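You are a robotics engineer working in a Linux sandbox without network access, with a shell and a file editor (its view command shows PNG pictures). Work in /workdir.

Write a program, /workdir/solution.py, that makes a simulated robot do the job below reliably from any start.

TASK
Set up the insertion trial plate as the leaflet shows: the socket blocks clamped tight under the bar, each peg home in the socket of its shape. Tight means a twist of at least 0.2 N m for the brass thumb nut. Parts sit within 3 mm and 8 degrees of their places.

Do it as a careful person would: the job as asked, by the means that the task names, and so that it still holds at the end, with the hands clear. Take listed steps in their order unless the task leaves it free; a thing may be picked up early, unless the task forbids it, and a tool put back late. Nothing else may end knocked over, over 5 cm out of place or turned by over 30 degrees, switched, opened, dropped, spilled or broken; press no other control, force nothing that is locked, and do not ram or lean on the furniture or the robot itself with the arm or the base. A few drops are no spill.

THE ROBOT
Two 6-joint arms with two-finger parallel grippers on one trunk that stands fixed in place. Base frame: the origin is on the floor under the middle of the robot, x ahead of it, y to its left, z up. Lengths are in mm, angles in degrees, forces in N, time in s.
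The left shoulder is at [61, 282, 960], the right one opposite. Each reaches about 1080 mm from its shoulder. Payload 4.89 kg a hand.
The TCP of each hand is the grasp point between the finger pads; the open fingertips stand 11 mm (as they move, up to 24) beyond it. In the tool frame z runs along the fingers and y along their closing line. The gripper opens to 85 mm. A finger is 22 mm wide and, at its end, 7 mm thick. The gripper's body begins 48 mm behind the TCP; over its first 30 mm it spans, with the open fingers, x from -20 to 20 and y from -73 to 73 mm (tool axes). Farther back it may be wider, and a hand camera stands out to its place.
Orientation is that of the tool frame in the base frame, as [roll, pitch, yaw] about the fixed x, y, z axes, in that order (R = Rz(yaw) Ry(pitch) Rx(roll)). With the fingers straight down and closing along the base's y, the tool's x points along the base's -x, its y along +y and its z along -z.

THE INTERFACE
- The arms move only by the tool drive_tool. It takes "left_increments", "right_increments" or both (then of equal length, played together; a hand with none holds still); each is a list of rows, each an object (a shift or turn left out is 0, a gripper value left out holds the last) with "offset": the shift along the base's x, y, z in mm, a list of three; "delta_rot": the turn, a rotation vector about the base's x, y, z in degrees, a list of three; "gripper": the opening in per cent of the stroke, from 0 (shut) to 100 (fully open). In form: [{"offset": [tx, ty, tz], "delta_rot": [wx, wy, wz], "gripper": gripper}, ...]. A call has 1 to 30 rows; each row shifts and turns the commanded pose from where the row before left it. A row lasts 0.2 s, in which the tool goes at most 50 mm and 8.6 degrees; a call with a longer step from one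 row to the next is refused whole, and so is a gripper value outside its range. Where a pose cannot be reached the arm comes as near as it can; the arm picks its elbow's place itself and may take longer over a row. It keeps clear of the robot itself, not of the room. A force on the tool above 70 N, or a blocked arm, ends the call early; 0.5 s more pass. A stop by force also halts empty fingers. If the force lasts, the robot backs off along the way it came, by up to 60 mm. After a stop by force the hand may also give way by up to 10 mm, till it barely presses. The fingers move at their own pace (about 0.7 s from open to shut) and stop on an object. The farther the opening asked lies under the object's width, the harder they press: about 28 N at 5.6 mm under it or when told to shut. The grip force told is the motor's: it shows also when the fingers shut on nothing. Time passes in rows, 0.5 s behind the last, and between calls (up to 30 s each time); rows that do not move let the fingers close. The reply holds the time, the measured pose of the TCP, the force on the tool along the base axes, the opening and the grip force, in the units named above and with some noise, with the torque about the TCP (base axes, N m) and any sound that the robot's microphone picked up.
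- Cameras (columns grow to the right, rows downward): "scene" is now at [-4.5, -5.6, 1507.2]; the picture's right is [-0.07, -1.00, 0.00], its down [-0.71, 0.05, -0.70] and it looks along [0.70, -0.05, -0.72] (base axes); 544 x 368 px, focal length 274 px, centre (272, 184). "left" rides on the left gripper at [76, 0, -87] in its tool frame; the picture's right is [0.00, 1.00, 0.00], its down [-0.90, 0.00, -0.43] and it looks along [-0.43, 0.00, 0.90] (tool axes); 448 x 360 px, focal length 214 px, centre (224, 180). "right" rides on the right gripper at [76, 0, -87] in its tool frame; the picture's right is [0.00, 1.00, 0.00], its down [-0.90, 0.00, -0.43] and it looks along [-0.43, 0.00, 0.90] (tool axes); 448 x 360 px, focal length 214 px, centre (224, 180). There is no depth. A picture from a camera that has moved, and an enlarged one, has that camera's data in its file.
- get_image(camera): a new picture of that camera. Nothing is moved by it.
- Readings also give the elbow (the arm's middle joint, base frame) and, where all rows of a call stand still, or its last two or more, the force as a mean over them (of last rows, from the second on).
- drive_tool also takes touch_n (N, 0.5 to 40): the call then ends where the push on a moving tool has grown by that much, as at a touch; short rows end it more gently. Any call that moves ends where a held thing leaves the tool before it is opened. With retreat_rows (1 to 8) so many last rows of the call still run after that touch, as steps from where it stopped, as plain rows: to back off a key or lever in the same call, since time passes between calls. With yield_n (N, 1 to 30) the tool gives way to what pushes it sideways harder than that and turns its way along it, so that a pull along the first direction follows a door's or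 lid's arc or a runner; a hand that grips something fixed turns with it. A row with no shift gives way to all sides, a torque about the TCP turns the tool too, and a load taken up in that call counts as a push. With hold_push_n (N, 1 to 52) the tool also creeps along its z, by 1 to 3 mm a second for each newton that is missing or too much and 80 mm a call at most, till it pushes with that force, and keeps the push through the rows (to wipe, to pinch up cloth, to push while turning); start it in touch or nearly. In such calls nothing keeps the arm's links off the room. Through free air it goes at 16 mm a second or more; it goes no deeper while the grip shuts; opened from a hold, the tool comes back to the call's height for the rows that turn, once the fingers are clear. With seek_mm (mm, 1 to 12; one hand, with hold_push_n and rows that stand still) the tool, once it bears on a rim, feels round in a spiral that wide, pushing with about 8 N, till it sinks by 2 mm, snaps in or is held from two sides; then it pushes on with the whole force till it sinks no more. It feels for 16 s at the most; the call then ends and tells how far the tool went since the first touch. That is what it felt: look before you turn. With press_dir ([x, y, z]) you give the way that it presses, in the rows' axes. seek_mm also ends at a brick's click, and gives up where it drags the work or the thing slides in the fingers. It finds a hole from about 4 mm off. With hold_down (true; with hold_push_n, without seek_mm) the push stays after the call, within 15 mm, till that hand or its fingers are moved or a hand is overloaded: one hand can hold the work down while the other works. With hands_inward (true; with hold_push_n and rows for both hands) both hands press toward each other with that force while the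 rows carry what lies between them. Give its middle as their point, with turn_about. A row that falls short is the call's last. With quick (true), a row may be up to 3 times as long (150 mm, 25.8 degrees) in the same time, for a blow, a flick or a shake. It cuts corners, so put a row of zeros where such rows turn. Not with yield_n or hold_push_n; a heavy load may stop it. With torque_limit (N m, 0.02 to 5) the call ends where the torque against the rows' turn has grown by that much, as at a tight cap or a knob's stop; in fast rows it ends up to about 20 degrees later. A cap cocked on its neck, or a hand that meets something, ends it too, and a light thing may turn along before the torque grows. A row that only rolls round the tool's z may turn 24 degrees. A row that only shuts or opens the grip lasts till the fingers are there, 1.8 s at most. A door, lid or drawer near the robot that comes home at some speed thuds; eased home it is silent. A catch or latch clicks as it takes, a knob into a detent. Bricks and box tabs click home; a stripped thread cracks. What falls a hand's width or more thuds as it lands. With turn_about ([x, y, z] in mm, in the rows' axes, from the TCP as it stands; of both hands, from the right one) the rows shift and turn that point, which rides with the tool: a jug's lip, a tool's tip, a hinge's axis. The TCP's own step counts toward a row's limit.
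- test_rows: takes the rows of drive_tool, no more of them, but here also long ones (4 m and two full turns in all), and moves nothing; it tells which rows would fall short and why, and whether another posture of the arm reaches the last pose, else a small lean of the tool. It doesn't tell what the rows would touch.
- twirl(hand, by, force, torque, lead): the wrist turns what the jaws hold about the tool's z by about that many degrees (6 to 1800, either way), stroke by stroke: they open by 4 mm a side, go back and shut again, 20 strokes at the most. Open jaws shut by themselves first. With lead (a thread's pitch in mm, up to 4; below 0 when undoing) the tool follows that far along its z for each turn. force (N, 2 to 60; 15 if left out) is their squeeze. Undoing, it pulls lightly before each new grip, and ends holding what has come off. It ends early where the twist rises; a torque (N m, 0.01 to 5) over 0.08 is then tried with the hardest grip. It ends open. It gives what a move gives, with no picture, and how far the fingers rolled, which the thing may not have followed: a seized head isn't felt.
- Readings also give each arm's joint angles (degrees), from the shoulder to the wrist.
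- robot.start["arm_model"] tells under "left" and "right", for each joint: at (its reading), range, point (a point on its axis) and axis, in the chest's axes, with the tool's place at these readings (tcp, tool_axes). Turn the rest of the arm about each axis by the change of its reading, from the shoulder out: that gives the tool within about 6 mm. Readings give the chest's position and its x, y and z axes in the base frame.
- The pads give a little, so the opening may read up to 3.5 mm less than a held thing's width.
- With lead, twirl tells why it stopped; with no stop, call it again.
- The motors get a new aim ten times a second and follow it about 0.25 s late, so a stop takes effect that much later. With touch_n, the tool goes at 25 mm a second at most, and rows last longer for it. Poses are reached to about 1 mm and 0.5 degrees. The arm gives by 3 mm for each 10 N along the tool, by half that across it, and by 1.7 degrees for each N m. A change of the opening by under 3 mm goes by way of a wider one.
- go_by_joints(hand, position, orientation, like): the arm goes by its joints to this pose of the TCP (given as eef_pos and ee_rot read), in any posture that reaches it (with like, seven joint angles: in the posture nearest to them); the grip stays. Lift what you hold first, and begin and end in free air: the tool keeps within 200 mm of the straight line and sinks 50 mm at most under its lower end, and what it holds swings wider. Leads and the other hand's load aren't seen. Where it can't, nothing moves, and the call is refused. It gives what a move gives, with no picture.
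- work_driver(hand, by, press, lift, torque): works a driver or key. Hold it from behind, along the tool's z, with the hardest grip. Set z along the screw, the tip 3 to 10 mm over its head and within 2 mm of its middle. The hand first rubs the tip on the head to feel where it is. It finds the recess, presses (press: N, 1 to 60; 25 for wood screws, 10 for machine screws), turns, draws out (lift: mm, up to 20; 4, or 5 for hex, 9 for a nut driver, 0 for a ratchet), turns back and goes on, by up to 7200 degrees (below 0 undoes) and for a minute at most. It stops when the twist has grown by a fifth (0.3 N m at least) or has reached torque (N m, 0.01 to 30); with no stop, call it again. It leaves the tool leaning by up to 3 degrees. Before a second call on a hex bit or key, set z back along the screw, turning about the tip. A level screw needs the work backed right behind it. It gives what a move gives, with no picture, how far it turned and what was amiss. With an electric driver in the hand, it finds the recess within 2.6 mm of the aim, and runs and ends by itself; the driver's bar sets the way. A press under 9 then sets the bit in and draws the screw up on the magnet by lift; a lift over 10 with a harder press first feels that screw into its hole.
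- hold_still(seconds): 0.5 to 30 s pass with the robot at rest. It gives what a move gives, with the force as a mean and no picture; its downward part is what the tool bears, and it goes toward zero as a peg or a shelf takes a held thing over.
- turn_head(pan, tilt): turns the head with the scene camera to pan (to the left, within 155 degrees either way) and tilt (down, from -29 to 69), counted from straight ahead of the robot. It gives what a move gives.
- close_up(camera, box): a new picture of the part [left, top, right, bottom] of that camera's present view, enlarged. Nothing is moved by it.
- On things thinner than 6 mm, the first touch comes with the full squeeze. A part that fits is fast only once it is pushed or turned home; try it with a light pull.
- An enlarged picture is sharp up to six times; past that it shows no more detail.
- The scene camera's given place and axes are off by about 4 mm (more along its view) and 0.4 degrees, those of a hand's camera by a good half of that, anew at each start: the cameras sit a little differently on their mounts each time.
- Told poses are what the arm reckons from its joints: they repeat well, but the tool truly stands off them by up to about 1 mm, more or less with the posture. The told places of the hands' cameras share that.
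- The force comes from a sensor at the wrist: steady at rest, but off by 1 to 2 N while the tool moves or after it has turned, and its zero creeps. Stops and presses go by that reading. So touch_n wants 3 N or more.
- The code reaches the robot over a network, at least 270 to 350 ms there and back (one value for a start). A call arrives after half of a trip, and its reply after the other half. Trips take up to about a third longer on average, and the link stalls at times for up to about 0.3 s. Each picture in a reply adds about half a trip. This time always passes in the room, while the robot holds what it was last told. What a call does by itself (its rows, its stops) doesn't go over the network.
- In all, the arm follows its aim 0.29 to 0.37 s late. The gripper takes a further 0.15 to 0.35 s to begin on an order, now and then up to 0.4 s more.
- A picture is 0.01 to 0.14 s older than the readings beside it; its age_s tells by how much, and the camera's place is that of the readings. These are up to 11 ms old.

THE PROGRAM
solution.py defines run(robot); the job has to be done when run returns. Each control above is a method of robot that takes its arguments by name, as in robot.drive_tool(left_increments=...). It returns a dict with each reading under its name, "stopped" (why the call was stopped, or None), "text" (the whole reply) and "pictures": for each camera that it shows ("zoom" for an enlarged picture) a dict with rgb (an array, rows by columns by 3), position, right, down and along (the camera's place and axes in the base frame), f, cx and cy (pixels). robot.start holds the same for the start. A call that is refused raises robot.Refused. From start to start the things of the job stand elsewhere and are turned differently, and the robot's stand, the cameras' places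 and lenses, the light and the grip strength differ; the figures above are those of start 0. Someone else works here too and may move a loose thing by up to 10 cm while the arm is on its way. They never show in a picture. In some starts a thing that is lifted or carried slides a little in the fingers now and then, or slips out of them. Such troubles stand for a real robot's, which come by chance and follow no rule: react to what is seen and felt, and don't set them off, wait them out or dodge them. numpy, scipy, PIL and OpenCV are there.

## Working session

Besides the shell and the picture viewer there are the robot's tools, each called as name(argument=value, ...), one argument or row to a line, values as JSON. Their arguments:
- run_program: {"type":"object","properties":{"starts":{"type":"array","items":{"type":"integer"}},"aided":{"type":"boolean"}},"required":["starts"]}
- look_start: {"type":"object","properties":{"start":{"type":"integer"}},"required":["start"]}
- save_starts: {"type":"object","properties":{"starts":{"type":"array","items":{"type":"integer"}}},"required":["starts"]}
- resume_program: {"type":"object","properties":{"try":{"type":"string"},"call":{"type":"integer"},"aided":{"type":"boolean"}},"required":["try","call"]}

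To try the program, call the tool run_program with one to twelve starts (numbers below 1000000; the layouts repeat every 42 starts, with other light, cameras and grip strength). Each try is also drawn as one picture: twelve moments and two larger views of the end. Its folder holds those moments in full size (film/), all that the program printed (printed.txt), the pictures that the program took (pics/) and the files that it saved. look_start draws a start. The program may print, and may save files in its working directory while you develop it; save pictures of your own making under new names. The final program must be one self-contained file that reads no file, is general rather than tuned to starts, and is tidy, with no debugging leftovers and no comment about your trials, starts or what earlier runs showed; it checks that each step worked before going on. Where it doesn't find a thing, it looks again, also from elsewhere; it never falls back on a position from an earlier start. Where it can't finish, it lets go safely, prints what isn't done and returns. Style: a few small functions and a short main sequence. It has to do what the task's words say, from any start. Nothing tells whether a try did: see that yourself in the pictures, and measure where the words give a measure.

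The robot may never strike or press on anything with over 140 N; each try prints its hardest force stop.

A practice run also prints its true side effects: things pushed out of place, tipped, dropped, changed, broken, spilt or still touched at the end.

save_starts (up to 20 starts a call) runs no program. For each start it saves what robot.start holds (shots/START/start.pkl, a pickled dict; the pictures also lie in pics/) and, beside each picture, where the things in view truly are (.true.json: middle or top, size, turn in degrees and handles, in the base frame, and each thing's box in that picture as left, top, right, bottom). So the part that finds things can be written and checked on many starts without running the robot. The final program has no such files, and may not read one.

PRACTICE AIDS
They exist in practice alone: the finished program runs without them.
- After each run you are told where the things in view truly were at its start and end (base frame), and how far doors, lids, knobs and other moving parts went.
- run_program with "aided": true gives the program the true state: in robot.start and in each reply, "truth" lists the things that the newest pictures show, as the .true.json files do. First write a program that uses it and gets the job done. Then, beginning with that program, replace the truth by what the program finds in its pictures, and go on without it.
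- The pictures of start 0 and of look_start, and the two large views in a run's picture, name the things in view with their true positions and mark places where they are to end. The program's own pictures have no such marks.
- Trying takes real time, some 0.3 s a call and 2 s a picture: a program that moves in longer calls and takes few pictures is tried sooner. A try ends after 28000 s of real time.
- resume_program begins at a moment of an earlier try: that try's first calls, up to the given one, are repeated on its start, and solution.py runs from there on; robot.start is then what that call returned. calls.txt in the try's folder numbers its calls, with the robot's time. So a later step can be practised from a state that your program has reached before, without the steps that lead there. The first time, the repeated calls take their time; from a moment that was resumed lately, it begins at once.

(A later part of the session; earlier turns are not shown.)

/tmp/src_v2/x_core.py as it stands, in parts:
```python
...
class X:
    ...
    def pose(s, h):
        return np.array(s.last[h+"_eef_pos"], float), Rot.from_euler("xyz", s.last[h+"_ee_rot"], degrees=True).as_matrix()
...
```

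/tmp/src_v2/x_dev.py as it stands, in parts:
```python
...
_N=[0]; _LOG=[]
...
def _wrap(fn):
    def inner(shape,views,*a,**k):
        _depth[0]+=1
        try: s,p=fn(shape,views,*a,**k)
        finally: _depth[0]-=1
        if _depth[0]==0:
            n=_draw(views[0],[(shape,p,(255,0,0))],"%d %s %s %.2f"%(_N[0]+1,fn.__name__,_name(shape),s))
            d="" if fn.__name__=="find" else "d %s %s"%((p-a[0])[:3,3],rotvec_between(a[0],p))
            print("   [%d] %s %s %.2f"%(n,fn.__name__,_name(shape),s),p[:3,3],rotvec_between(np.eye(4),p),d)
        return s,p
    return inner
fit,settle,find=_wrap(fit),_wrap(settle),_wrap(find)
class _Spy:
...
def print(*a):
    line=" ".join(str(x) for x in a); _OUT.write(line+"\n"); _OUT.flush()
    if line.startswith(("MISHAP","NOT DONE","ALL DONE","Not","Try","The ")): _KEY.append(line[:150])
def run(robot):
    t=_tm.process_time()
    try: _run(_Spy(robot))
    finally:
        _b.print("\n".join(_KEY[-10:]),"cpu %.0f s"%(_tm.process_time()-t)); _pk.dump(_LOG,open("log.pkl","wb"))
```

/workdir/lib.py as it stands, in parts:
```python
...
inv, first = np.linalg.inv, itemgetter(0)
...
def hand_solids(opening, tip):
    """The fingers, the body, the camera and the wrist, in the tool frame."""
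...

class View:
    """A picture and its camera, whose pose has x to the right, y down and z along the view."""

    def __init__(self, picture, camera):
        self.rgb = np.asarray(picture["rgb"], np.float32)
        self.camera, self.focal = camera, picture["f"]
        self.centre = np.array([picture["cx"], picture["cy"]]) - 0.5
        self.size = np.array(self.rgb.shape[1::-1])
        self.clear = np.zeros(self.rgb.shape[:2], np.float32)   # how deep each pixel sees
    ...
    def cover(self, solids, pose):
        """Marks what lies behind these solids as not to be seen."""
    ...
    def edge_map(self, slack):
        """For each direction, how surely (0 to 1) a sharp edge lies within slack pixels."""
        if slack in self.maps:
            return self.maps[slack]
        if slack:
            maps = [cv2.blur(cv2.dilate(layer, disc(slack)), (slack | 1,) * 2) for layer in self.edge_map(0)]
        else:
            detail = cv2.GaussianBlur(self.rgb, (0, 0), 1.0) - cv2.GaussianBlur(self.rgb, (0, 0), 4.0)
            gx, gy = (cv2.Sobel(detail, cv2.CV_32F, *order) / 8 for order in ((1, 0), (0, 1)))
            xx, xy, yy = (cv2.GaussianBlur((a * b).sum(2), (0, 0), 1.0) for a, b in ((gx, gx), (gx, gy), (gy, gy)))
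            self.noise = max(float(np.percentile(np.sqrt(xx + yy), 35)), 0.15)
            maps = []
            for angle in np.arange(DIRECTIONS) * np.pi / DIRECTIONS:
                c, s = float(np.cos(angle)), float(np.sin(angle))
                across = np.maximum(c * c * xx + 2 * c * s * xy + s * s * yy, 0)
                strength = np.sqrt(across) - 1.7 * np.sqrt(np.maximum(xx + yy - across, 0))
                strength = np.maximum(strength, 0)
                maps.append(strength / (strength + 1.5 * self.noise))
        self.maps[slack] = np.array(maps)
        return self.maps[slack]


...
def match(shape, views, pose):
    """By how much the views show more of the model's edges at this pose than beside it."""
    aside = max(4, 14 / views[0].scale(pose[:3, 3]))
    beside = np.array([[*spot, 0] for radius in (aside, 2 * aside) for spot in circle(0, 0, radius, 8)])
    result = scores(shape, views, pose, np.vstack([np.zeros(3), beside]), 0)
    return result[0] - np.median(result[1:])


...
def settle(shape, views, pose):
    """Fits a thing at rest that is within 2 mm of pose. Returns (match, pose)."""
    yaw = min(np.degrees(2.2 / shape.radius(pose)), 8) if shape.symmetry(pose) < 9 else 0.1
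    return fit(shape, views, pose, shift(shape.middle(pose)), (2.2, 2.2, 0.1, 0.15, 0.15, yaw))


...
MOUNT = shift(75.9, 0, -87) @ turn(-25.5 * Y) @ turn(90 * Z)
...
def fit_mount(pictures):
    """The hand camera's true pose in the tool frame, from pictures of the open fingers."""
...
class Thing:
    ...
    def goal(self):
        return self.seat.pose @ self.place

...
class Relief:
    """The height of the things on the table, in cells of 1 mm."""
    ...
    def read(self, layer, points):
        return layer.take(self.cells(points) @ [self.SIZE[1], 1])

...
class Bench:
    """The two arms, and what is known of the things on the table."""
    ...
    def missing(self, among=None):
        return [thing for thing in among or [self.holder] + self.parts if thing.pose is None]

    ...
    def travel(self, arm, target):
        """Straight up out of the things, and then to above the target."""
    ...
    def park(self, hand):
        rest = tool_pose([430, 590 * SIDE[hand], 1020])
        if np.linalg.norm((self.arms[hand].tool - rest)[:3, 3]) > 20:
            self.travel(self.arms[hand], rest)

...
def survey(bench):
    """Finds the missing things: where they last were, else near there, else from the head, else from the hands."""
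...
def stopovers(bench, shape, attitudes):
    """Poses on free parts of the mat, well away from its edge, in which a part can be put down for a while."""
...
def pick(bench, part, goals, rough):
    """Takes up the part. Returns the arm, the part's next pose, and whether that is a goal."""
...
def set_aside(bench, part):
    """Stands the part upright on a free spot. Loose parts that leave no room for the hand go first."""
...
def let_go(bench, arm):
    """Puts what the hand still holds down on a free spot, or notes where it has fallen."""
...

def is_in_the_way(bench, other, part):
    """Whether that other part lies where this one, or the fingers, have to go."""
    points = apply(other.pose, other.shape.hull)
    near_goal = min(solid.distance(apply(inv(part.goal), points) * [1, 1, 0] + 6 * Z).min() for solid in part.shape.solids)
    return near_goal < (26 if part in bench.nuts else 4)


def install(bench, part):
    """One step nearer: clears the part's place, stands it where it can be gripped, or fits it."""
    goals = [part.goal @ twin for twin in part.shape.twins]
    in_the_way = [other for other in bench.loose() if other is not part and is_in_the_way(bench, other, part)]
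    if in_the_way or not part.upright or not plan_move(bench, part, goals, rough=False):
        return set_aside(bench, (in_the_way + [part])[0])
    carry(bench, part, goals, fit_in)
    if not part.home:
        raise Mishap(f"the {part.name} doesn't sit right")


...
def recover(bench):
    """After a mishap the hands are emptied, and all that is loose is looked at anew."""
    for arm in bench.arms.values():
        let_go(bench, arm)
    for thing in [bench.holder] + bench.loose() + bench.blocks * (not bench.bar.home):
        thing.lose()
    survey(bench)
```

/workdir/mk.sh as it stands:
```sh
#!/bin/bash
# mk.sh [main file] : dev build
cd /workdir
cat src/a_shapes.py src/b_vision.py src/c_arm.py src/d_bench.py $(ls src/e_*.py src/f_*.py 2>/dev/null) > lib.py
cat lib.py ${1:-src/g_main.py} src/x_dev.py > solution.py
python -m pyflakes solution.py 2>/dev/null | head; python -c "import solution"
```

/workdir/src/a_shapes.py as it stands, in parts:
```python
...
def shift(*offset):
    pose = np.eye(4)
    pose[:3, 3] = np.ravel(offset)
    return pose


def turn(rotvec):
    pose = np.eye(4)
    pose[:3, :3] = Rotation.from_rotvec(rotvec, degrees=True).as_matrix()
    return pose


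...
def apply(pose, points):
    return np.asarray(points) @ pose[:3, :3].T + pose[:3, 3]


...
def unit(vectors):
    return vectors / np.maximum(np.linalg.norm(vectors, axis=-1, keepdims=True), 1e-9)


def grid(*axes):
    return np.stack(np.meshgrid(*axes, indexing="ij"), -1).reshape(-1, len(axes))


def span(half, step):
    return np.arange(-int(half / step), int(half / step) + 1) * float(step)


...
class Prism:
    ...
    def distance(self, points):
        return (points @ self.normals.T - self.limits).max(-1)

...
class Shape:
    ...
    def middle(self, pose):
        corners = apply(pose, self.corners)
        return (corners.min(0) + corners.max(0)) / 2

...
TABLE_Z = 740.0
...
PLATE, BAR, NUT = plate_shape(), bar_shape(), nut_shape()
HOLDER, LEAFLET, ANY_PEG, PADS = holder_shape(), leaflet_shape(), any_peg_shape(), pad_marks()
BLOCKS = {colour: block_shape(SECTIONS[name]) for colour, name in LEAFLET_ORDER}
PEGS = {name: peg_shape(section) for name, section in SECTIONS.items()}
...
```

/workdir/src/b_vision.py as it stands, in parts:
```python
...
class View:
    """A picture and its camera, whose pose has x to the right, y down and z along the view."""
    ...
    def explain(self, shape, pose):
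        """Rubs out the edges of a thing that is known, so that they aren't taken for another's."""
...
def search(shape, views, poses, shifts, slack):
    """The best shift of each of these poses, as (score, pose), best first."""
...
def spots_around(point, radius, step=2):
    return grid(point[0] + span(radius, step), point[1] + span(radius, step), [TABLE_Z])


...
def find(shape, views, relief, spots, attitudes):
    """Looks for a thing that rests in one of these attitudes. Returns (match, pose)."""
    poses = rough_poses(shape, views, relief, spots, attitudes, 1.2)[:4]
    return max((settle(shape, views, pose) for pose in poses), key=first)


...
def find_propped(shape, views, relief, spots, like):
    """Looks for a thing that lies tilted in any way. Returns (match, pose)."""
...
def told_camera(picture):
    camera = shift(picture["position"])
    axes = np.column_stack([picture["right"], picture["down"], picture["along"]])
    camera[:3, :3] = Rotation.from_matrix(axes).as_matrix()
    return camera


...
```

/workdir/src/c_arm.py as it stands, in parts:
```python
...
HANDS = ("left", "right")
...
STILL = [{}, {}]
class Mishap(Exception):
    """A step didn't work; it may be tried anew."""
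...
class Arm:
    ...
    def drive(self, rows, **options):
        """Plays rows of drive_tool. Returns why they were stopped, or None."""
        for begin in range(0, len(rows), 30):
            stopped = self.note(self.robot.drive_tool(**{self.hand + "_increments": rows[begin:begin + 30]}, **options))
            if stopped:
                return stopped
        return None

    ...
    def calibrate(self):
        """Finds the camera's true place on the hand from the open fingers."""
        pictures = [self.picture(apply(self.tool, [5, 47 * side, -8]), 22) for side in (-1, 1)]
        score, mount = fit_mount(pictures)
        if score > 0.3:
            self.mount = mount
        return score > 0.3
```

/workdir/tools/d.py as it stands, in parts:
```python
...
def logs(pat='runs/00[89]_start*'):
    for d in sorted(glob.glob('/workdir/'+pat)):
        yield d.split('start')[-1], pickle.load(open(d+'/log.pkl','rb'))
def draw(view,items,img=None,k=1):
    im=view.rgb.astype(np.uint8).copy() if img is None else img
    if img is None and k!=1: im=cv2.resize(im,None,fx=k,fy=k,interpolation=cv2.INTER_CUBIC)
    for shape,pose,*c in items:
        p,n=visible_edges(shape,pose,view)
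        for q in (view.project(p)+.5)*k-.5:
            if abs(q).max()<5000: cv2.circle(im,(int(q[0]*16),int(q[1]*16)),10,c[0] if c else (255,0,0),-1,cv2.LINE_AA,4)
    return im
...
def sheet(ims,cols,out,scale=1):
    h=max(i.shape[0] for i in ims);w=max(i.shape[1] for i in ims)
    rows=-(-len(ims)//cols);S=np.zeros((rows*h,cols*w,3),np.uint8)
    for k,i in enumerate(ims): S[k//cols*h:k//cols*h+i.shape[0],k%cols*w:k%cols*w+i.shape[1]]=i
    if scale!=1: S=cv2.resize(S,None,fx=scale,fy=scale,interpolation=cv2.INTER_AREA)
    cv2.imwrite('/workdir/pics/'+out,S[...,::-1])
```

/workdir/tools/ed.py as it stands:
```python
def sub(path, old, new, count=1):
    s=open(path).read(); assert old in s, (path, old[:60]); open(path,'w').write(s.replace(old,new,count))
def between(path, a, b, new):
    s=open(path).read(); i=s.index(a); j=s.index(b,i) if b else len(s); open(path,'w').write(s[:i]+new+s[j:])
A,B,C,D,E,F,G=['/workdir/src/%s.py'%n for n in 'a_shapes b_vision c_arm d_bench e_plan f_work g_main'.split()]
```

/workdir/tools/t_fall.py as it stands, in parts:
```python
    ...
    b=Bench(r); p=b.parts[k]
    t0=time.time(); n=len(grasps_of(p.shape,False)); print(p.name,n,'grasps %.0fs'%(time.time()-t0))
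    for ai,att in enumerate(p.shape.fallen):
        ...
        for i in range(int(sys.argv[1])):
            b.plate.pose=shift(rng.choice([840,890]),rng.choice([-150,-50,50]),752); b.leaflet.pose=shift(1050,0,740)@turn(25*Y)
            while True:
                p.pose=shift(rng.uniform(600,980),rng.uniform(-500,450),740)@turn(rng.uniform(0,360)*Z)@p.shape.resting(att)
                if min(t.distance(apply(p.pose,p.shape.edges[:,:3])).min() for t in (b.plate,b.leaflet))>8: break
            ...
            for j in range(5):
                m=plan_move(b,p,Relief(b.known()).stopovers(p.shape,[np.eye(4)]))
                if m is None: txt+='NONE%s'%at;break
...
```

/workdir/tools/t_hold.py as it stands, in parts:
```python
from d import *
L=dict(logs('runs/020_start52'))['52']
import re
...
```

```bash
cd /workdir && python - <<'E'
import sys; sys.path.insert(0,'tools')
from ed import *
between(F,"def is_in_the_way","def install",'''def is_in_the_way(bench, other, part):
    """Whether that other part lies on the plate, or where the fingers have to turn this one."""
    points = apply(other.pose, other.shape.hull) * [1, 1, 0] + (TABLE_Z + 3) * Z
    by_stud = part in bench.nuts and np.linalg.norm((points - part.goal[:3, 3])[:, :2], axis=1).min() < 38
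    return by_stud or bench.plate.distance(points).min() < -1


''')
X='src/x_dev.py'
sub(X,'''d="" if fn.__name__=="find" else''','''d="" if fn.__name__.startswith("find") else''')
sub(X,"fit,settle,find=_wrap(fit),_wrap(settle),_wrap(find)","""fit,settle,find,find_propped=_wrap(fit),_wrap(settle),_wrap(find),_wrap(find_propped)
_VIEWS=[]
_views_of=Bench.views_of
def _vo(bench,point,radius,*a,**k):
    V=_views_of(bench,point,radius,*a,**k)
    if len(V)>1: _VIEWS.append(dict(n=_N[0],point=point,radius=radius,views=[(v.rgb.astype(np.uint8),v.camera,v.focal,v.centre,v.clear.astype(np.float16)) for v in V],
        things={t.name:(t.pose,t.last) for t in [bench.plate,bench.holder,bench.leaflet]+bench.parts},mat=bench.mat,truth=[t for e in _LOG[-len(V):] for t in e[4] or []]))
    print(" VIEWS",len(_VIEWS)-1 if len(V)>1 else "",point,"r",int(radius),"n",len(V))
    return V
Bench.views_of=_vo""")
sub(X,'_pk.dump(_LOG,open("log.pkl","wb"))','_pk.dump(_LOG,open("log.pkl","wb")); _pk.dump(_VIEWS,open("views.pkl","wb"))')
E
cat > src/x8.py <<'E'

def run(robot):
    bench = Bench(robot)
    for hand in HANDS:
        calibrate(bench, hand)
    survey(bench)
    print("The survey misses", [t.name for t in bench.missing()])
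    rng=np.random.default_rng(int(abs(robot.start["left_eef_pos"][0]*10+robot.start["right_eef_pos"][1]*1000)))
    def truth(part):
        for h in HANDS: bench.park(h)
        bench.robot.turn_head(pan=0, tilt=44)
        T=bench.robot.get_image(camera="scene")["truth"]
        key=part.name.split()[0] if part.shape is not NUT else "nut"
        return [(t["centre"],t["yaw"],t["tilt"]) for t in T if key in t["name"]]
    order=list(rng.permutation([7,8,9,10,4,5,rng.integers(4),rng.integers(4)]))
    for k in order:
        part=bench.parts[k]
        if part.pose is None or not part.upright: continue
        try:
            arm,target,_=pick(bench,part,stopovers(bench,part.shape,[np.eye(4)]),False)
            way=unit((bench.plate.pose-arm.tool)[:3,3]*[1,1,0])
            far=rng.choice([0,0,rng.uniform(0,200)])
            bench.travel(arm,shift(way*far)@arm.tool)
            d=(way*rng.uniform(5,35)).tolist()
            arm.drive([{"offset":d,"gripper":100*min(85,arm.opening+14)/85}]+[{"offset":d}]*4+STILL)
            arm.load_width=999; let_go(bench,arm)
            print("DROP",part.name,truth(part))
        except Mishap as m:
            print("PICKFAIL",part.name,m)
        step,n=recover,0
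        for i in range(8):
            try:
                if step is recover: recover(bench)
                step=None
                if part.pose is None: raise Mishap("not seen")
                print("FOUND",part.name,part.middle,"tilt",np.degrees(np.arccos(np.clip(part.pose[2,2],-1,1))).round())
                if part.upright: break
                set_aside(bench,part)
            except Mishap as m:
                print("FAIL",part.name,m); step=recover; n+=1
                if n==3: break
        print("The result",part.name,"ok" if part.pose is not None and part.upright else "BAD",n)
        print("TRUTH",truth(part), "missing",[t.name for t in bench.missing()])
        if bench.missing(bench.parts): break
E
./mk.sh src/x8.py; cd tools; sed -i 's/Relief(b.known()).stopovers(p.shape,\[np.eye(4)\]))/stopovers(b,p.shape,[np.eye(4)]),True)/; s/grasps_of(p.shape,False)/grasps_of(p.shape,True)/; s/b.leaflet.pose=shift(1050,0,740)@turn(25\*Y)/b.leaflet.pose=shift(1050,0,740)@turn(25*Y); b.mat=rectangle(-227,250,-600,600)+b.plate.pose[:2,3]/; s/rng.uniform(600,980)/rng.uniform(670,980)/' t_fall.py; (OMP_NUM_THREADS=1 timeout 500 python t_fall.py 4 0 4 5 > /tmp/f1.txt 2>&1 &) ; OMP_NUM_THREADS=1 timeout 500 python t_fall.py 3 7 8 9 10; sleep 5; cat /tmp/f1.txt
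```

```text
arch peg 14724 grasps 7s
  arch peg 0 r3/3(0.9)r45/45(1.5) l45/45(1.5) l45/45(2.0) 17s
  arch peg 1 r45/45(2.5) l3/3(1.9)r45/45(2.5) r45/45(3.0) 9s
oval peg 9812 grasps 6s
  oval peg 0 l46/44(3.5) r3/3(3.0)l45/45(3.0) l45/45(3.5) 11s
keystone peg 14740 grasps 9s
  keystone peg 0 r45/45(3.0) r3/3(1.9)l45/45(2.5) r3/3(1.9)l45/45(2.5) 24s
  keystone peg 1 l45/45(3.0) r45/45(3.0) l38/52(3.0) 8s
  keystone peg 2 l45/45(3.0) l45/45(3.0) l45/45(3.0) 7s
diamond peg 12276 grasps 6s
  diamond peg 0 r3/3(1.9)l45/45(2.5) r45/45(3.0) r45/45(3.0) 14s
red block 5308 grasps 10s
  red block 0 r4/4(1.0)l45/45(1.5) l45/45(1.5) l38/52(1.5) r45/45(1.5) 9s
  red block 1 l2/2(1.0)l45/45(1.5) r38/52(1.5) l45/45(1.5) r3/3(1.0)l45/45(1.5) 8s
  red block 2 l45/45(0.0) l45/45(0.0) r45/45(0.0) r38/52(0.0) 6s
  red block 3 l44/46(1.0)r45/45(0.0) r44/46(1.0)l45/45(0.0) l44/46(1.0)r45/45(0.0) l44/46(1.0)r45/45(0.0) 13s
bar 2512 grasps 6s
  bar 0 l45/45(3.0) l45/45(3.0) r45/45(3.0) l4/4(2.5)l45/45(3.0) 4s
left nut 15514 grasps 6s
  left nut 0 r51/39(2.0)r45/45(2.0) l0/0(0.9)l51/39(2.0)r45/45(2.0) l51/39(2.0)r45/45(2.0) l44/46(2.0)l38/52(2.0) 21s
  left nut 1 r45/45(3.0) r3/3(0.9)r45/45(2.0) l45/45(3.0) l3/3(0.9)l38/52(2.0) 10s
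```

```bash
cd /workdir
cat > tools/t_prop.py <<'E'
from d import *
L=dict(logs('runs/020_start52'))['52']
V=[]
for n in (144,145,146):
    e=[e for e in L if e[1]==n][-1]; p=e[3]['zoom']; V.append(View(p,told_camera(p)))
h=Thing('h',HOLDER); h.pose=shift(771.44,-186.61,740)@turn(76.59*Z)
seen=search(HOLDER,V,[h.pose],grid(span(8,.5),span(8,.5),span(6,1)),0.3)[0][1]
for v in V: v.camera=shift((h.pose-seen)[:3,3])@v.camera; v.explain(HOLDER,h.pose)
r=Relief([h]); S=PEGS['oval']; at=np.array([785,-245,750.])
print({k:len(s.propped) for k,s in [*PEGS.items(),('b',BLOCKS['red']),('bar',BAR),('nut',NUT)]})
t=time.time(); s,p=find(S,V,r,spots_around(at,21),[np.eye(4)]+S.fallen); print(s,S.middle(p),time.time()-t)
t=time.time(); s2,p2=find_propped(S,V,r,spots_around(at,21,4),p); print(s2,S.middle(p2),p2[2,:3],time.time()-t)
sheet([draw(v,[(S,p,(0,255,0)),(S,p2)]) for v in V]+[np.repeat((v.maps[0].max(0)*255).astype(np.uint8)[...,None],3,2) for v in V],3,'a.png')
E
cd tools; OMP_NUM_THREADS=1 timeout 400 python t_prop.py
```

```text
{'arch': 53, 'oval': 27, 'keystone': 53, 'diamond': 27, 'b': 106, 'bar': 10, 'nut': 14}
0.17039035134711486 [ 797.66 -252.1   763.2 ] 1.1036338806152344
0.4100556553520121 [ 789.28 -254.19  759.56] [-0.17  0.91  0.38] 9.149988412857056
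```

View /workdir/pics/a.png

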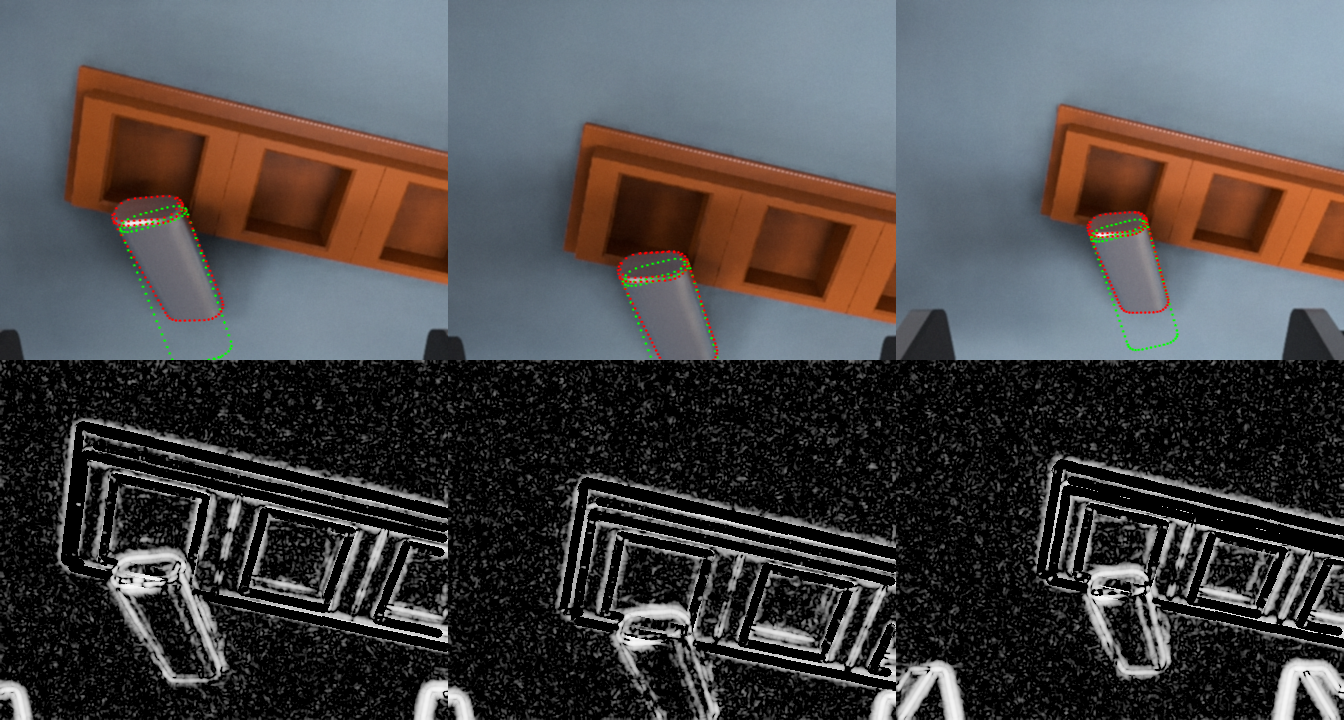

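```bash
cd /workdir && cp lib.py /tmp/lib_old.py && python - <<'E'
import sys; sys.path.insert(0,'tools')
from ed import *
sub(B,"""            detail = cv2.GaussianBlur(self.rgb, (0, 0), 1.0) - cv2.GaussianBlur(self.rgb, (0, 0), 4.0)
            gx, gy = (cv2.Sobel(detail, cv2.CV_32F, *order) / 8 for order in ((1, 0), (0, 1)))
""","""            gx, gy = sharp_slope(self.rgb, (1, 0)), sharp_slope(self.rgb, (0, 1))
""")
sub(B,"class View:",'''def sharp_slope(rgb, order):
    """The picture's slope in one direction, without that of soft shadows."""
    fine, soft = (cv2.Sobel(cv2.GaussianBlur(rgb, (0, 0), blur), cv2.CV_32F, *order) / 8 for blur in (1.0, 4.0))
    return np.clip(fine - soft, np.minimum(fine, 0), np.maximum(fine, 0))


class View:''')
E
./mk.sh src/x8.py; cat > tools/t_cmp.py <<'E'
from d import *
import re
sys.path.insert(0,'/tmp'); import lib_old as O, lib as N
R={}
for s,L in logs('runs/020_*'):
    P=[e[3]['zoom'] for e in L if 'box' in e[2]]
    M={}
    for h,pics in (('left',P[:2]),('right',P[2:4])):
        a,b=O.fit_mount(pics),N.fit_mount(pics); M[h]=b[1]
        print(s,h,'%.2f %.2f'%(a[0],b[0]),(a[1]-b[1])[:3,3],end=' | ')
    print()
    for l in open(f'/workdir/runs/020_start{s}/dev.txt').read().split('\n')[:120]:
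        m=re.match(r'\s+\[(\d+)\] find (\w+) ([\d.-]+) \[([^\]]*)\] \[([^\]]*)\]',l)
        if not m: continue
        e=[e for e in L if e[1]<int(m[1])][-1]; p=e[3]['zoom']; name=m[2]
        pose=shift(np.array(m[4].split(),float))@turn(np.array(m[5].split(),float)); r=[]
        for lib in (O,N):
            S={**lib.BLOCKS,**lib.PEGS,'bar':lib.BAR,'nut':lib.NUT,'holder':lib.HOLDER}[name]
            v=lib.View(p,told_camera(p)@inv(MOUNT)@M[e[2]['camera']]); v.cover(hand_solids(85,11)[:-3],told_camera(p)@inv(MOUNT))
            r.append(lib.settle(S,[v],pose)[0])
        R.setdefault(('peg' if name in PEGS else 'block' if name in BLOCKS else name)+('' if float(m[3])>.44 or name not in PEGS else ' wrong'),[]).append(r)
for k,v in R.items(): print(k,len(v),np.percentile(v,[0,50,100],axis=0).T.ravel())
E
cd tools; OMP_NUM_THREADS=1 timeout 400 python t_prop.py & cd /workdir/tools; OMP_NUM_THREADS=1 timeout 500 python t_cmp.py; wait
```

```text
{'arch': 53, 'oval': 27, 'keystone': 53, 'diamond': 27, 'b': 106, 'bar': 10, 'nut': 14}
0.18394631701763509 [ 797.62 -252.63  763.19] 1.1147236824035645
0.43982004190044827 [ 789.16 -253.69  759.77] [ 0.18 -0.91  0.38] 10.533206701278687
44 left 0.73 0.79 [ 0. -0. -0.] | 44 right 0.75 0.79 [-0. -0. -0.] | 
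46 left 0.72 0.76 [-0. -0. -0.] | 46 right 0.74 0.79 [ 0. -0.  0.] | 
47 left 0.68 0.73 [0. 0. 0.] | 47 right 0.73 0.79 [-0.01 -0.   -0.  ] | 
48 left 0.64 0.67 [ 0. -0. -0.] | 48 right 0.69 0.76 [-0.    0.   -0.01] | 
51 left 0.75 0.79 [ 0. -0.  0.] | 51 right 0.70 0.77 [-0.  0. -0.] | 
52 left 0.71 0.76 [-0. -0.  0.] | 52 right 0.68 0.76 [-0.  0. -0.] | 
block 37 [0.07 0.54 0.65 0.07 0.61 0.74]
bar 6 [0.37 0.44 0.48 0.46 0.51 0.55]
holder 6 [0.49 0.5  0.52 0.53 0.56 0.58]
nut 12 [0.35 0.47 0.52 0.37 0.49 0.53]
peg wrong 121 [-0.01  0.27  0.43 -0.01  0.25  0.45]
peg 30 [0.38 0.56 0.65 0.43 0.57 0.67]
```

run_program(
  starts=[131,135,136,137,138,139,140,141],
  aided=true,
)

```text
start 131: the program ran to its end; ended at 1844 s after 736 calls; force stops 0; side effects: none; picture: runs/021_start131/film.png
truly, at the start (base frame, mm): red socket block middle [724.0, 158.0, 757.0], turned -145.0 degrees; arch peg middle [852.0, -275.0, 770.0], turned 171.0 degrees; green socket block middle [895.0, 158.0, 757.0], turned 68.0 degrees; oval peg middle [763.0, -514.0, 774.0], turned -50.0 degrees; yellow socket block middle [740.0, -31.0, 757.0], turned -87.0 degrees; keystone peg middle [925.0, -284.0, 770.0], turned 143.0 degrees; purple socket block middle [670.0, 331.0, 757.0], turned -152.0 degrees; diamond peg middle [736.0, -138.0, 770.0], turned 11.0 degrees; clamp bar middle [945.0, -68.0, 760.0], turned 101.0 degrees; brass thumb nut middle [671.0, -228.0, 747.0], turned 38.0 degrees; brass thumb nut middle [693.0, -350.0, 747.0], turned 45.0 degrees; peg holder middle [776.0, -440.0, 749.0], turned -100.0 degrees
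truly, at the end (base frame, mm): 
solution.py:465: RuntimeWarning: divide by zero encountered in divide
  pixels = (np.clip(v / depth, 0, height - 1).astype(np.int32) * width
solution.py:466: RuntimeWarning: divide by zero encountered in divide
  + np.clip(u / depth, 0, width - 1).astype(np.int32))
The survey misses []
The result green block ok 1
The result purple block ok 0
The result oval peg ok 0
The result left nut ok 0
The result bar ok 1
The result diamond peg ok 0
The result keystone peg ok 0
The result arch peg ok 0 cpu 357 s

start 135: the program ran to its end; ended at 2132 s after 821 calls; force stops 0; side effects: none; picture: runs/021_start135/film.png
truly, at the start (base frame, mm): red socket block middle [924.0, 201.0, 757.0], turned -98.0 degrees; arch peg middle [778.0, -87.0, 770.0], turned -118.0 degrees; green socket block middle [715.0, 419.0, 757.0], turned 118.0 degrees; oval peg middle [793.0, -385.0, 774.0], turned -36.0 degrees; yellow socket block middle [1013.0, 377.0, 757.0], turned -176.0 degrees; keystone peg middle [791.0, 42.0, 770.0], turned -162.0 degrees; purple socket block middle [786.0, 212.0, 757.0], turned -166.0 degrees; diamond peg middle [881.0, 40.0, 776.0], turned -48.0 degrees; clamp bar middle [728.0, -1.0, 760.0], turned 90.0 degrees; brass thumb nut middle [775.0, -157.0, 747.0], turned 56.0 degrees; brass thumb nut middle [866.0, -175.0, 747.0], turned 158.0 degrees
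truly, at the end (base frame, mm): 
The survey misses []
The result keystone peg ok 0
The result green block ok 0
The result green block ok 0
The result left nut ok 0
The result diamond peg ok 0
The result oval peg ok 0
The result bar BAD 1
The result arch peg ok 0 cpu 429 s

start 136: the program ran to its end; ended at 2647 s after 912 calls; force stops 0; side effects: trial peg arch on the floor; picture: runs/021_start136/film.png
truly, at the start (base frame, mm): red socket block middle [641.0, 246.0, 757.0], turned -121.0 degrees; arch peg middle [632.0, -271.0, 770.0], turned 157.0 degrees; green socket block middle [918.0, 315.0, 757.0], turned -167.0 degrees; oval peg middle [756.0, -258.0, 774.0], turned -53.0 degrees; yellow socket block middle [725.0, 459.0, 757.0], turned -47.0 degrees; keystone peg middle [882.0, -114.0, 770.0], turned 89.0 degrees; purple socket block middle [647.0, 397.0, 757.0], turned 3.0 degrees; diamond peg middle [769.0, 134.0, 770.0], turned -59.0 degrees; clamp bar middle [717.0, 142.0, 760.0], turned -91.0 degrees; brass thumb nut middle [628.0, 127.0, 747.0], turned 89.0 degrees; brass thumb nut middle [972.0, -215.0, 747.0], turned 39.0 degrees; peg holder middle [773.0, -185.0, 749.0], turned -103.0 degrees
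truly, at the end (base frame, mm): red socket block middle [641.0, 246.0, 757.0], turned -121.0 degrees; arch peg middle [463.0, -229.0, 9.0], turned -17.0 degrees; green socket block middle [681.0, -181.0, 757.0], turned -150.0 degrees; oval peg middle [714.0, -373.0, 770.0], turned 120.0 degrees; yellow socket block middle [734.0, 401.0, 757.0], turned -45.0 degrees; keystone peg middle [956.0, -44.0, 748.0], turned 64.0 degrees; purple socket block middle [679.0, 383.0, 757.0], turned 15.0 degrees; diamond peg middle [666.0, -1.0, 770.0], turned -60.0 degrees; clamp bar middle [817.0, 75.0, 772.0], turned -91.0 degrees; brass thumb nut middle [628.0, 127.0, 747.0], turned 89.0 degrees; brass thumb nut middle [860.0, -328.0, 748.0], turned -116.0 degrees
The survey misses ['diamond peg']
The result keystone peg BAD 0
The result arch peg BAD 0
The result left nut ok 0
The result yellow block ok 0
The result bar ok 0
The result purple block ok 0
The result oval peg ok 0 cpu 800 s

start 137: the program ran to its end; ended at 1767 s after 689 calls; force stops 0; side effects: none; picture: runs/021_start137/film.png
truly, at the start (base frame, mm): red socket block middle [630.0, 125.0, 757.0], turned 141.0 degrees; arch peg middle [690.0, -271.0, 770.0], turned 8.0 degrees; green socket block middle [670.0, 330.0, 757.0], turned 60.0 degrees; oval peg middle [818.0, -362.0, 774.0], turned -34.0 degrees; yellow socket block middle [896.0, 407.0, 757.0], turned 107.0 degrees; keystone peg middle [730.0, -355.0, 770.0], turned -131.0 degrees; purple socket block middle [837.0, 265.0, 757.0], turned -29.0 degrees; diamond peg middle [700.0, -132.0, 770.0], turned 44.0 degrees; clamp bar middle [716.0, 110.0, 760.0], turned -87.0 degrees; brass thumb nut middle [981.0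, -158.0, 747.0], turned 111.0 degrees; brass thumb nut middle [659.0, -17.0, 747.0], turned -128.0 degrees
truly, at the end (base frame, mm): red socket block middle [630.0, 125.0, 757.0], turned 141.0 degrees; arch peg middle [680.0, -75.0, 770.0], turned -31.0 degrees; green socket block middle [724.0, 309.0, 757.0], turned 40.0 degrees; oval peg middle [680.0, -195.0, 770.0], turned -90.0 degrees; yellow socket block middle [896.0, 407.0, 757.0], turned 107.0 degrees; keystone peg middle [732.0, -347.0, 770.0], turned -131.0 degrees; purple socket block middle [837.0, 265.0, 757.0], turned -29.0 degrees; diamond peg middle [802.0, 4.0, 782.0], turned 46.0 degrees; clamp bar middle [739.0, 98.0, 760.0], turned -86.0 degrees; brass thumb nut middle [707.0, -450.0, 748.0], turned 69.0 degrees; brass thumb nut middle [659.0, -17.0, 747.0], turned -128.0 degrees
The survey misses []
The result oval peg ok 0
The result left nut ok 0
The result green block ok 0
The result arch peg ok 1
The result bar ok 0
The result green block ok 0
The result diamond peg ok 0
The result keystone peg ok 0 cpu 331 s

start 138: the program ran to its end; ended at 2218 s after 859 calls; force stops 0; side effects: none; picture: runs/021_start138/film.png
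truly, at the start (base frame, mm): red socket block middle [622.0, -70.0, 757.0], turned -124.0 degrees; arch peg middle [698.0, -371.0, 770.0], turned 4.0 degrees; green socket block middle [931.0, 187.0, 757.0], turned 168.0 degrees; oval peg middle [792.0, -529.0, 774.0], turned -33.0 degrees; yellow socket block middle [942.0, -114.0, 757.0], turned 165.0 degrees; keystone peg middle [750.0, -9.0, 770.0], turned 169.0 degrees; purple socket block middle [756.0, 130.0, 757.0], turned 114.0 degrees; diamond peg middle [801.0, -309.0, 770.0], turned -150.0 degrees; clamp bar middle [701.0, -118.0, 760.0], turned -85.0 degrees; brass thumb nut middle [621.0, -253.0, 747.0], turned 34.0 degrees; brass thumb nut middle [969.0, -274.0, 747.0], turned 13.0 degrees
truly, at the end (base frame, mm): red socket block middle [709.0, 240.0, 757.0], turned -119.0 degrees; arch peg middle [724.0, 40.0, 770.0], turned 0.0 degrees; green socket block middle [939.0, 197.0, 757.0], turned 172.0 degrees; oval peg middle [819.0, -561.0, 746.0], turned 133.0 degrees; yellow socket block middle [681.0, 166.0, 757.0], turned 150.0 degrees; keystone peg middle [799.0, 408.0, 770.0], turned 74.0 degrees; purple socket block middle [756.0, 130.0, 757.0], turned 114.0 degrees; diamond peg middle [667.0, -1.0, 770.0], turned -150.0 degrees; clamp bar middle [861.0, 178.0, 760.0], turned -60.0 degrees; brass thumb nut middle [710.0, -61.0, 748.0], turned 15.0 degrees
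The survey misses []
The result red block ok 0
The result diamond peg ok 0
The result bar ok 0
The result green block ok 0
The result oval peg BAD 0
The result keystone peg ok 0
The result left nut BAD 0
The result arch peg ok 0 cpu 508 s

start 139: the program ran to its end; ended at 1153 s after 427 calls; force stops 0; side effects: none; picture: runs/021_start139/film.png
truly, at the start (base frame, mm): red socket block middle [720.0, 399.0, 757.0], turned 0.0 degrees; arch peg middle [632.0, -348.0, 770.0], turned -122.0 degrees; green socket block middle [837.0, 155.0, 757.0], turned 151.0 degrees; oval peg middle [816.0, -443.0, 774.0], turned -69.0 degrees; yellow socket block middle [733.0, 296.0, 757.0], turned -102.0 degrees; keystone peg middle [720.0, -332.0, 770.0], turned -31.0 degrees; purple socket block middle [649.0, 122.0, 757.0], turned 68.0 degrees; diamond peg middle [933.0, -98.0, 770.0], turned 111.0 degrees; clamp bar middle [755.0, -63.0, 760.0], turned 96.0 degrees; brass thumb nut middle [643.0, -150.0, 747.0], turned -69.0 degrees; brass thumb nut middle [697.0, -255.0, 747.0], turned -116.0 degrees
truly, at the end (base frame, mm): red socket block middle [720.0, 399.0, 757.0], turned 0.0 degrees; arch peg middle [632.0, -348.0, 770.0], turned -122.0 degrees; green socket block middle [907.0, 145.0, 771.0], turned 41.0 degrees; oval peg middle [816.0, -443.0, 774.0], turned -69.0 degrees; yellow socket block middle [733.0, 296.0, 757.0], turned -102.0 degrees; keystone peg middle [720.0, -332.0, 770.0], turned -31.0 degrees; purple socket block middle [649.0, 122.0, 757.0], turned 68.0 degrees; diamond peg middle [933.0, -98.0, 770.0], turned 111.0 degrees; clamp bar middle [755.0, -63.0, 760.0], turned 96.0 degrees; brass thumb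 nut middle [643.0, -150.0, 747.0], turned -69.0 degrees; brass thumb nut middle [697.0, -255.0, 747.0], turned -116.0 degrees
solution.py:465: RuntimeWarning: divide by zero encountered in divide
  pixels = (np.clip(v / depth, 0, height - 1).astype(np.int32) * width
solution.py:466: RuntimeWarning: divide by zero encountered in divide
  + np.clip(u / depth, 0, width - 1).astype(np.int32))
The survey misses ['diamond peg']
The result green block BAD 3 cpu 203 s

start 140: the program ran to its end; ended at 1191 s after 481 calls; force stops 0; side effects: none; picture: runs/021_start140/film.png
truly, at the start (base frame, mm): red socket block middle [736.0, 340.0, 757.0], turned -178.0 degrees; arch peg middle [627.0, 50.0, 770.0], turned 156.0 degrees; green socket block middle [882.0, 467.0, 757.0], turned -35.0 degrees; oval peg middle [796.0, -250.0, 774.0], turned -74.0 degrees; yellow socket block middle [654.0, 386.0, 757.0], turned 75.0 degrees; keystone peg middle [943.0, -1.0, 770.0], turned -87.0 degrees; purple socket block middle [622.0, 219.0, 757.0], turned 34.0 degrees; diamond peg middle [638.0, -97.0, 770.0], turned -101.0 degrees; clamp bar middle [709.0, 85.0, 760.0], turned -87.0 degrees; brass thumb nut middle [741.0, -341.0, 747.0], turned -10.0 degrees; brass thumb nut middle [683.0, -139.0, 747.0], turned 165.0 degrees; peg holder middle [839.0, -188.0, 749.0], turned -124.0 degrees
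truly, at the end (base frame, mm): red socket block middle [736.0, 340.0, 757.0], turned -178.0 degrees; arch peg middle [665.0, 58.0, 770.0], turned 152.0 degrees; green socket block middle [882.0, 467.0, 757.0], turned -35.0 degrees; oval peg middle [796.0, -250.0, 774.0], turned -74.0 degrees; yellow socket block middle [658.0, 377.0, 757.0], turned 72.0 degrees; keystone peg middle [943.0, -1.0, 770.0], turned -87.0 degrees; purple socket block middle [622.0, 219.0, 757.0], turned 34.0 degrees; diamond peg middle [638.0, -97.0, 770.0], turned -101.0 degrees; clamp bar middle [715.0, 85.0, 760.0], turned -87.0 degrees; brass thumb nut middle [683.0, -139.0, 747.0], turned 165.0 degrees
The survey misses []
The result bar ok 0
The result yellow block ok 0
The result arch peg ok 0
The result left nut BAD 3 cpu 178 s

start 141: the program ran to its end; ended at 2080 s after 813 calls; force stops 0; side effects: none; picture: runs/021_start141/film.png
truly, at the start (base frame, mm): red socket block middle [757.0, 199.0, 757.0], turned -162.0 degrees; arch peg middle [773.0, -41.0, 770.0], turned 84.0 degrees; green socket block middle [890.0, 252.0, 757.0], turned 6.0 degrees; oval peg middle [780.0, -335.0, 774.0], turned -40.0 degrees; yellow socket block middle [774.0, 376.0, 757.0], turned -97.0 degrees; keystone peg middle [699.0, 35.0, 770.0], turned 18.0 degrees; purple socket block middle [918.0, 392.0, 757.0], turned 24.0 degrees; diamond peg middle [690.0, -86.0, 770.0], turned -91.0 degrees; clamp bar middle [639.0, 6.0, 760.0], turned 89.0 degrees; brass thumb nut middle [695.0, -252.0, 747.0], turned 32.0 degrees; brass thumb nut middle [940.0, -168.0, 747.0], turned 150.0 degrees; peg holder middle [780.0, -260.0, 749.0], turned -90.0 degrees
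truly, at the end (base frame, mm): red socket block middle [696.0, -181.0, 757.0], turned -150.0 degrees; arch peg middle [873.0, 101.0, 782.0], turned 84.0 degrees; green socket block middle [805.0, 250.0, 757.0], turned -9.0 degrees; oval peg middle [711.0, -436.0, 770.0], turned -120.0 degrees; yellow socket block middle [741.0, 451.0, 757.0], turned -90.0 degrees; keystone peg middle [710.0, 315.0, 770.0], turned 60.0 degrees; purple socket block middle [701.0, 190.0, 757.0], turned 30.0 degrees; diamond peg middle [699.0, -78.0, 770.0], turned -90.0 degrees; clamp bar middle [652.0, 10.0, 760.0], turned 89.0 degrees; brass thumb nut middle [695.0, -252.0, 747.0], turned 32.0 degrees; brass thumb nut middle [931.0, -160.0, 747.0], turned 150.0 degrees
The survey misses []
The result diamond peg ok 0
The result green block ok 0
The result arch peg BAD 0
The result left nut ok 0
The result oval peg ok 1
The result green block ok 0
The result keystone peg ok 0
The result bar ok 0 cpu 441 s
```

```bash
cd /workdir && python - <<'E'
import re,glob
for f in sorted(glob.glob('runs/021*/dev.txt')):
    ep=[]
    for i,l in enumerate(open(f).read().split('\n')):
        if l.startswith(('DROP','FOUND','FAIL','PICKFAIL')): ep.append('%d:'%(i+1)+l[:135])
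        if l.startswith('The result'):
            if not l.endswith('ok 0'): print(f[9:17],l); print('   '+'\n   '.join(ep[:7]))
            ep=[]
E
```

```text
start131 The result green block ok 1
   139:DROP green block [([758.0, -95.0, 757.0], -3.0, 180)]
   188:FOUND green block [757.46 -95.42 757.03] tilt 180.0
   200:FAIL green block the right arm was stopped: stopped in row 18 (right hand): the held thing left the tool; the commanded pose is now the
   250:FOUND green block [682.11 144.83 756.88] tilt 0.0
start131 The result bar ok 1
   502:DROP bar []
   551:FOUND bar [924.74 -81.27 747.44] tilt 90.0
   562:FAIL bar the right arm was stopped: stopped in row 7 (right hand): the held thing left the tool; the commanded pose is now the measured
   601:FOUND bar [925.36 -80.31 747.4 ] tilt 90.0
   645:FOUND bar [ 667.63 -419.97  759.93] tilt 0.0
start135 The result bar BAD 1
   639:DROP bar [([816.0, 4.0, 748.0], 90.0, 90)]
   688:FOUND bar [817.1   16.65 736.69] tilt 97.0
   710:FOUND bar [817.1   16.65 736.69] tilt 97.0
   733:FOUND bar [817.1   16.65 736.69] tilt 97.0
   756:FOUND bar [817.1   16.65 736.69] tilt 97.0
   778:FOUND bar [817.1   16.65 736.69] tilt 97.0
   800:FOUND bar [817.1   16.65 736.69] tilt 97.0
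start136 The result keystone peg BAD 0
   152:DROP keystone peg [([956.0, -44.0, 748.0], 64.0, 90)]
   263:FOUND keystone peg [1037.41   49.87  792.52] tilt 74.0
   285:FOUND keystone peg [1037.41   49.87  792.52] tilt 74.0
   308:FOUND keystone peg [1037.41   49.87  792.52] tilt 74.0
   331:FOUND keystone peg [1037.41   49.87  792.52] tilt 74.0
   354:FOUND keystone peg [1037.41   49.87  792.52] tilt 74.0
   376:FOUND keystone peg [1037.41   49.87  792.52] tilt 74.0
start136 The result arch peg BAD 0
   457:DROP arch peg [([463.0, -229.0, 9.0], -17.0, 90)]
   507:FOUND arch peg [954.89 -44.31 750.31] tilt 90.0
   529:FOUND arch peg [954.89 -44.31 750.31] tilt 90.0
   552:FOUND arch peg [954.89 -44.31 750.31] tilt 90.0
   575:FOUND arch peg [954.89 -44.31 750.31] tilt 90.0
   597:FOUND arch peg [954.89 -44.31 750.31] tilt 90.0
   619:FOUND arch peg [954.89 -44.31 750.31] tilt 90.0
start137 The result arch peg ok 1
   412:DROP arch peg [([723.0, -221.0, 748.0], -14.0, 90)]
   461:FOUND arch peg [ 722.56 -221.95  748.49] tilt 90.0
   468:FAIL arch peg the arch peg isn't where it should be
   517:FOUND arch peg [ 665.22 -279.61  748.49] tilt 90.0
   539:FOUND arch peg [678.71 -77.1  770.01] tilt 0.0
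start138 The result oval peg BAD 0
   404:DROP oval peg [([819.0, -560.0, 746.0], 133.0, 90)]
   454:FOUND oval peg [ 818.46 -560.08  741.31] tilt 89.0
   476:FOUND oval peg [ 818.46 -560.08  741.31] tilt 89.0
   498:FOUND oval peg [ 818.46 -560.08  741.31] tilt 89.0
   521:FOUND oval peg [ 818.46 -560.08  741.31] tilt 89.0
   544:FOUND oval peg [ 818.46 -560.08  741.31] tilt 89.0
   566:FOUND oval peg [ 818.46 -560.08  741.31] tilt 89.0
start138 The result left nut BAD 0
   735:DROP left nut [([774.0, -374.0, 756.0], 8.0, 90), ([712.0, -166.0, 748.0], 14.0, 0)]
   785:FOUND left nut [ 773.39 -373.33  751.14] tilt 90.0
   808:FOUND left nut [ 773.39 -373.33  751.14] tilt 90.0
   831:FOUND left nut [ 773.39 -373.33  751.14] tilt 90.0
   854:FOUND left nut [ 773.39 -373.33  751.14] tilt 90.0
   877:FOUND left nut [ 773.39 -373.33  751.14] tilt 90.0
   900:FOUND left nut [ 773.39 -373.33  751.14] tilt 90.0
start139 The result green block BAD 3
   154:DROP green block [([907.0, 145.0, 771.0], 41.0, 90)]
   238:FAIL green block not seen
   326:FAIL green block not seen
   418:FAIL green block not seen
start140 The result left nut BAD 3
   306:DROP left nut [([1274.0, -477.0, 753.0], 0.0, 90), ([683.0, -139.0, 747.0], 165.0, 0)]
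   375:FAIL left nut not seen
   444:FAIL left nut not seen
   513:FAIL left nut not seen
start141 The result arch peg BAD 0
   295:DROP arch peg [([873.0, 101.0, 782.0], 84.0, 0)]
   344:FOUND arch peg [1039.63  109.73  792.01] tilt 75.0
   366:FOUND arch peg [1039.63  109.73  792.01] tilt 75.0
   388:FOUND arch peg [1039.63  109.73  792.01] tilt 75.0
   410:FOUND arch peg [1039.63  109.73  792.01] tilt 75.0
   432:FOUND arch peg [1039.63  109.73  792.01] tilt 75.0
   454:FOUND arch peg [1039.63  109.73  792.01] tilt 75.0
start141 The result oval peg ok 1
   599:DROP oval peg [([740.0, -338.0, 757.0], -93.0, 113)]
   649:FOUND oval peg [ 740.26 -337.98  756.58] tilt 72.0
   653:FAIL oval peg no grasp takes the oval peg where it has to go
   702:FOUND oval peg [ 740.24 -338.25  756.82] tilt 70.0
   745:FOUND oval peg [ 710.47 -435.49  770.  ] tilt 0.0
```

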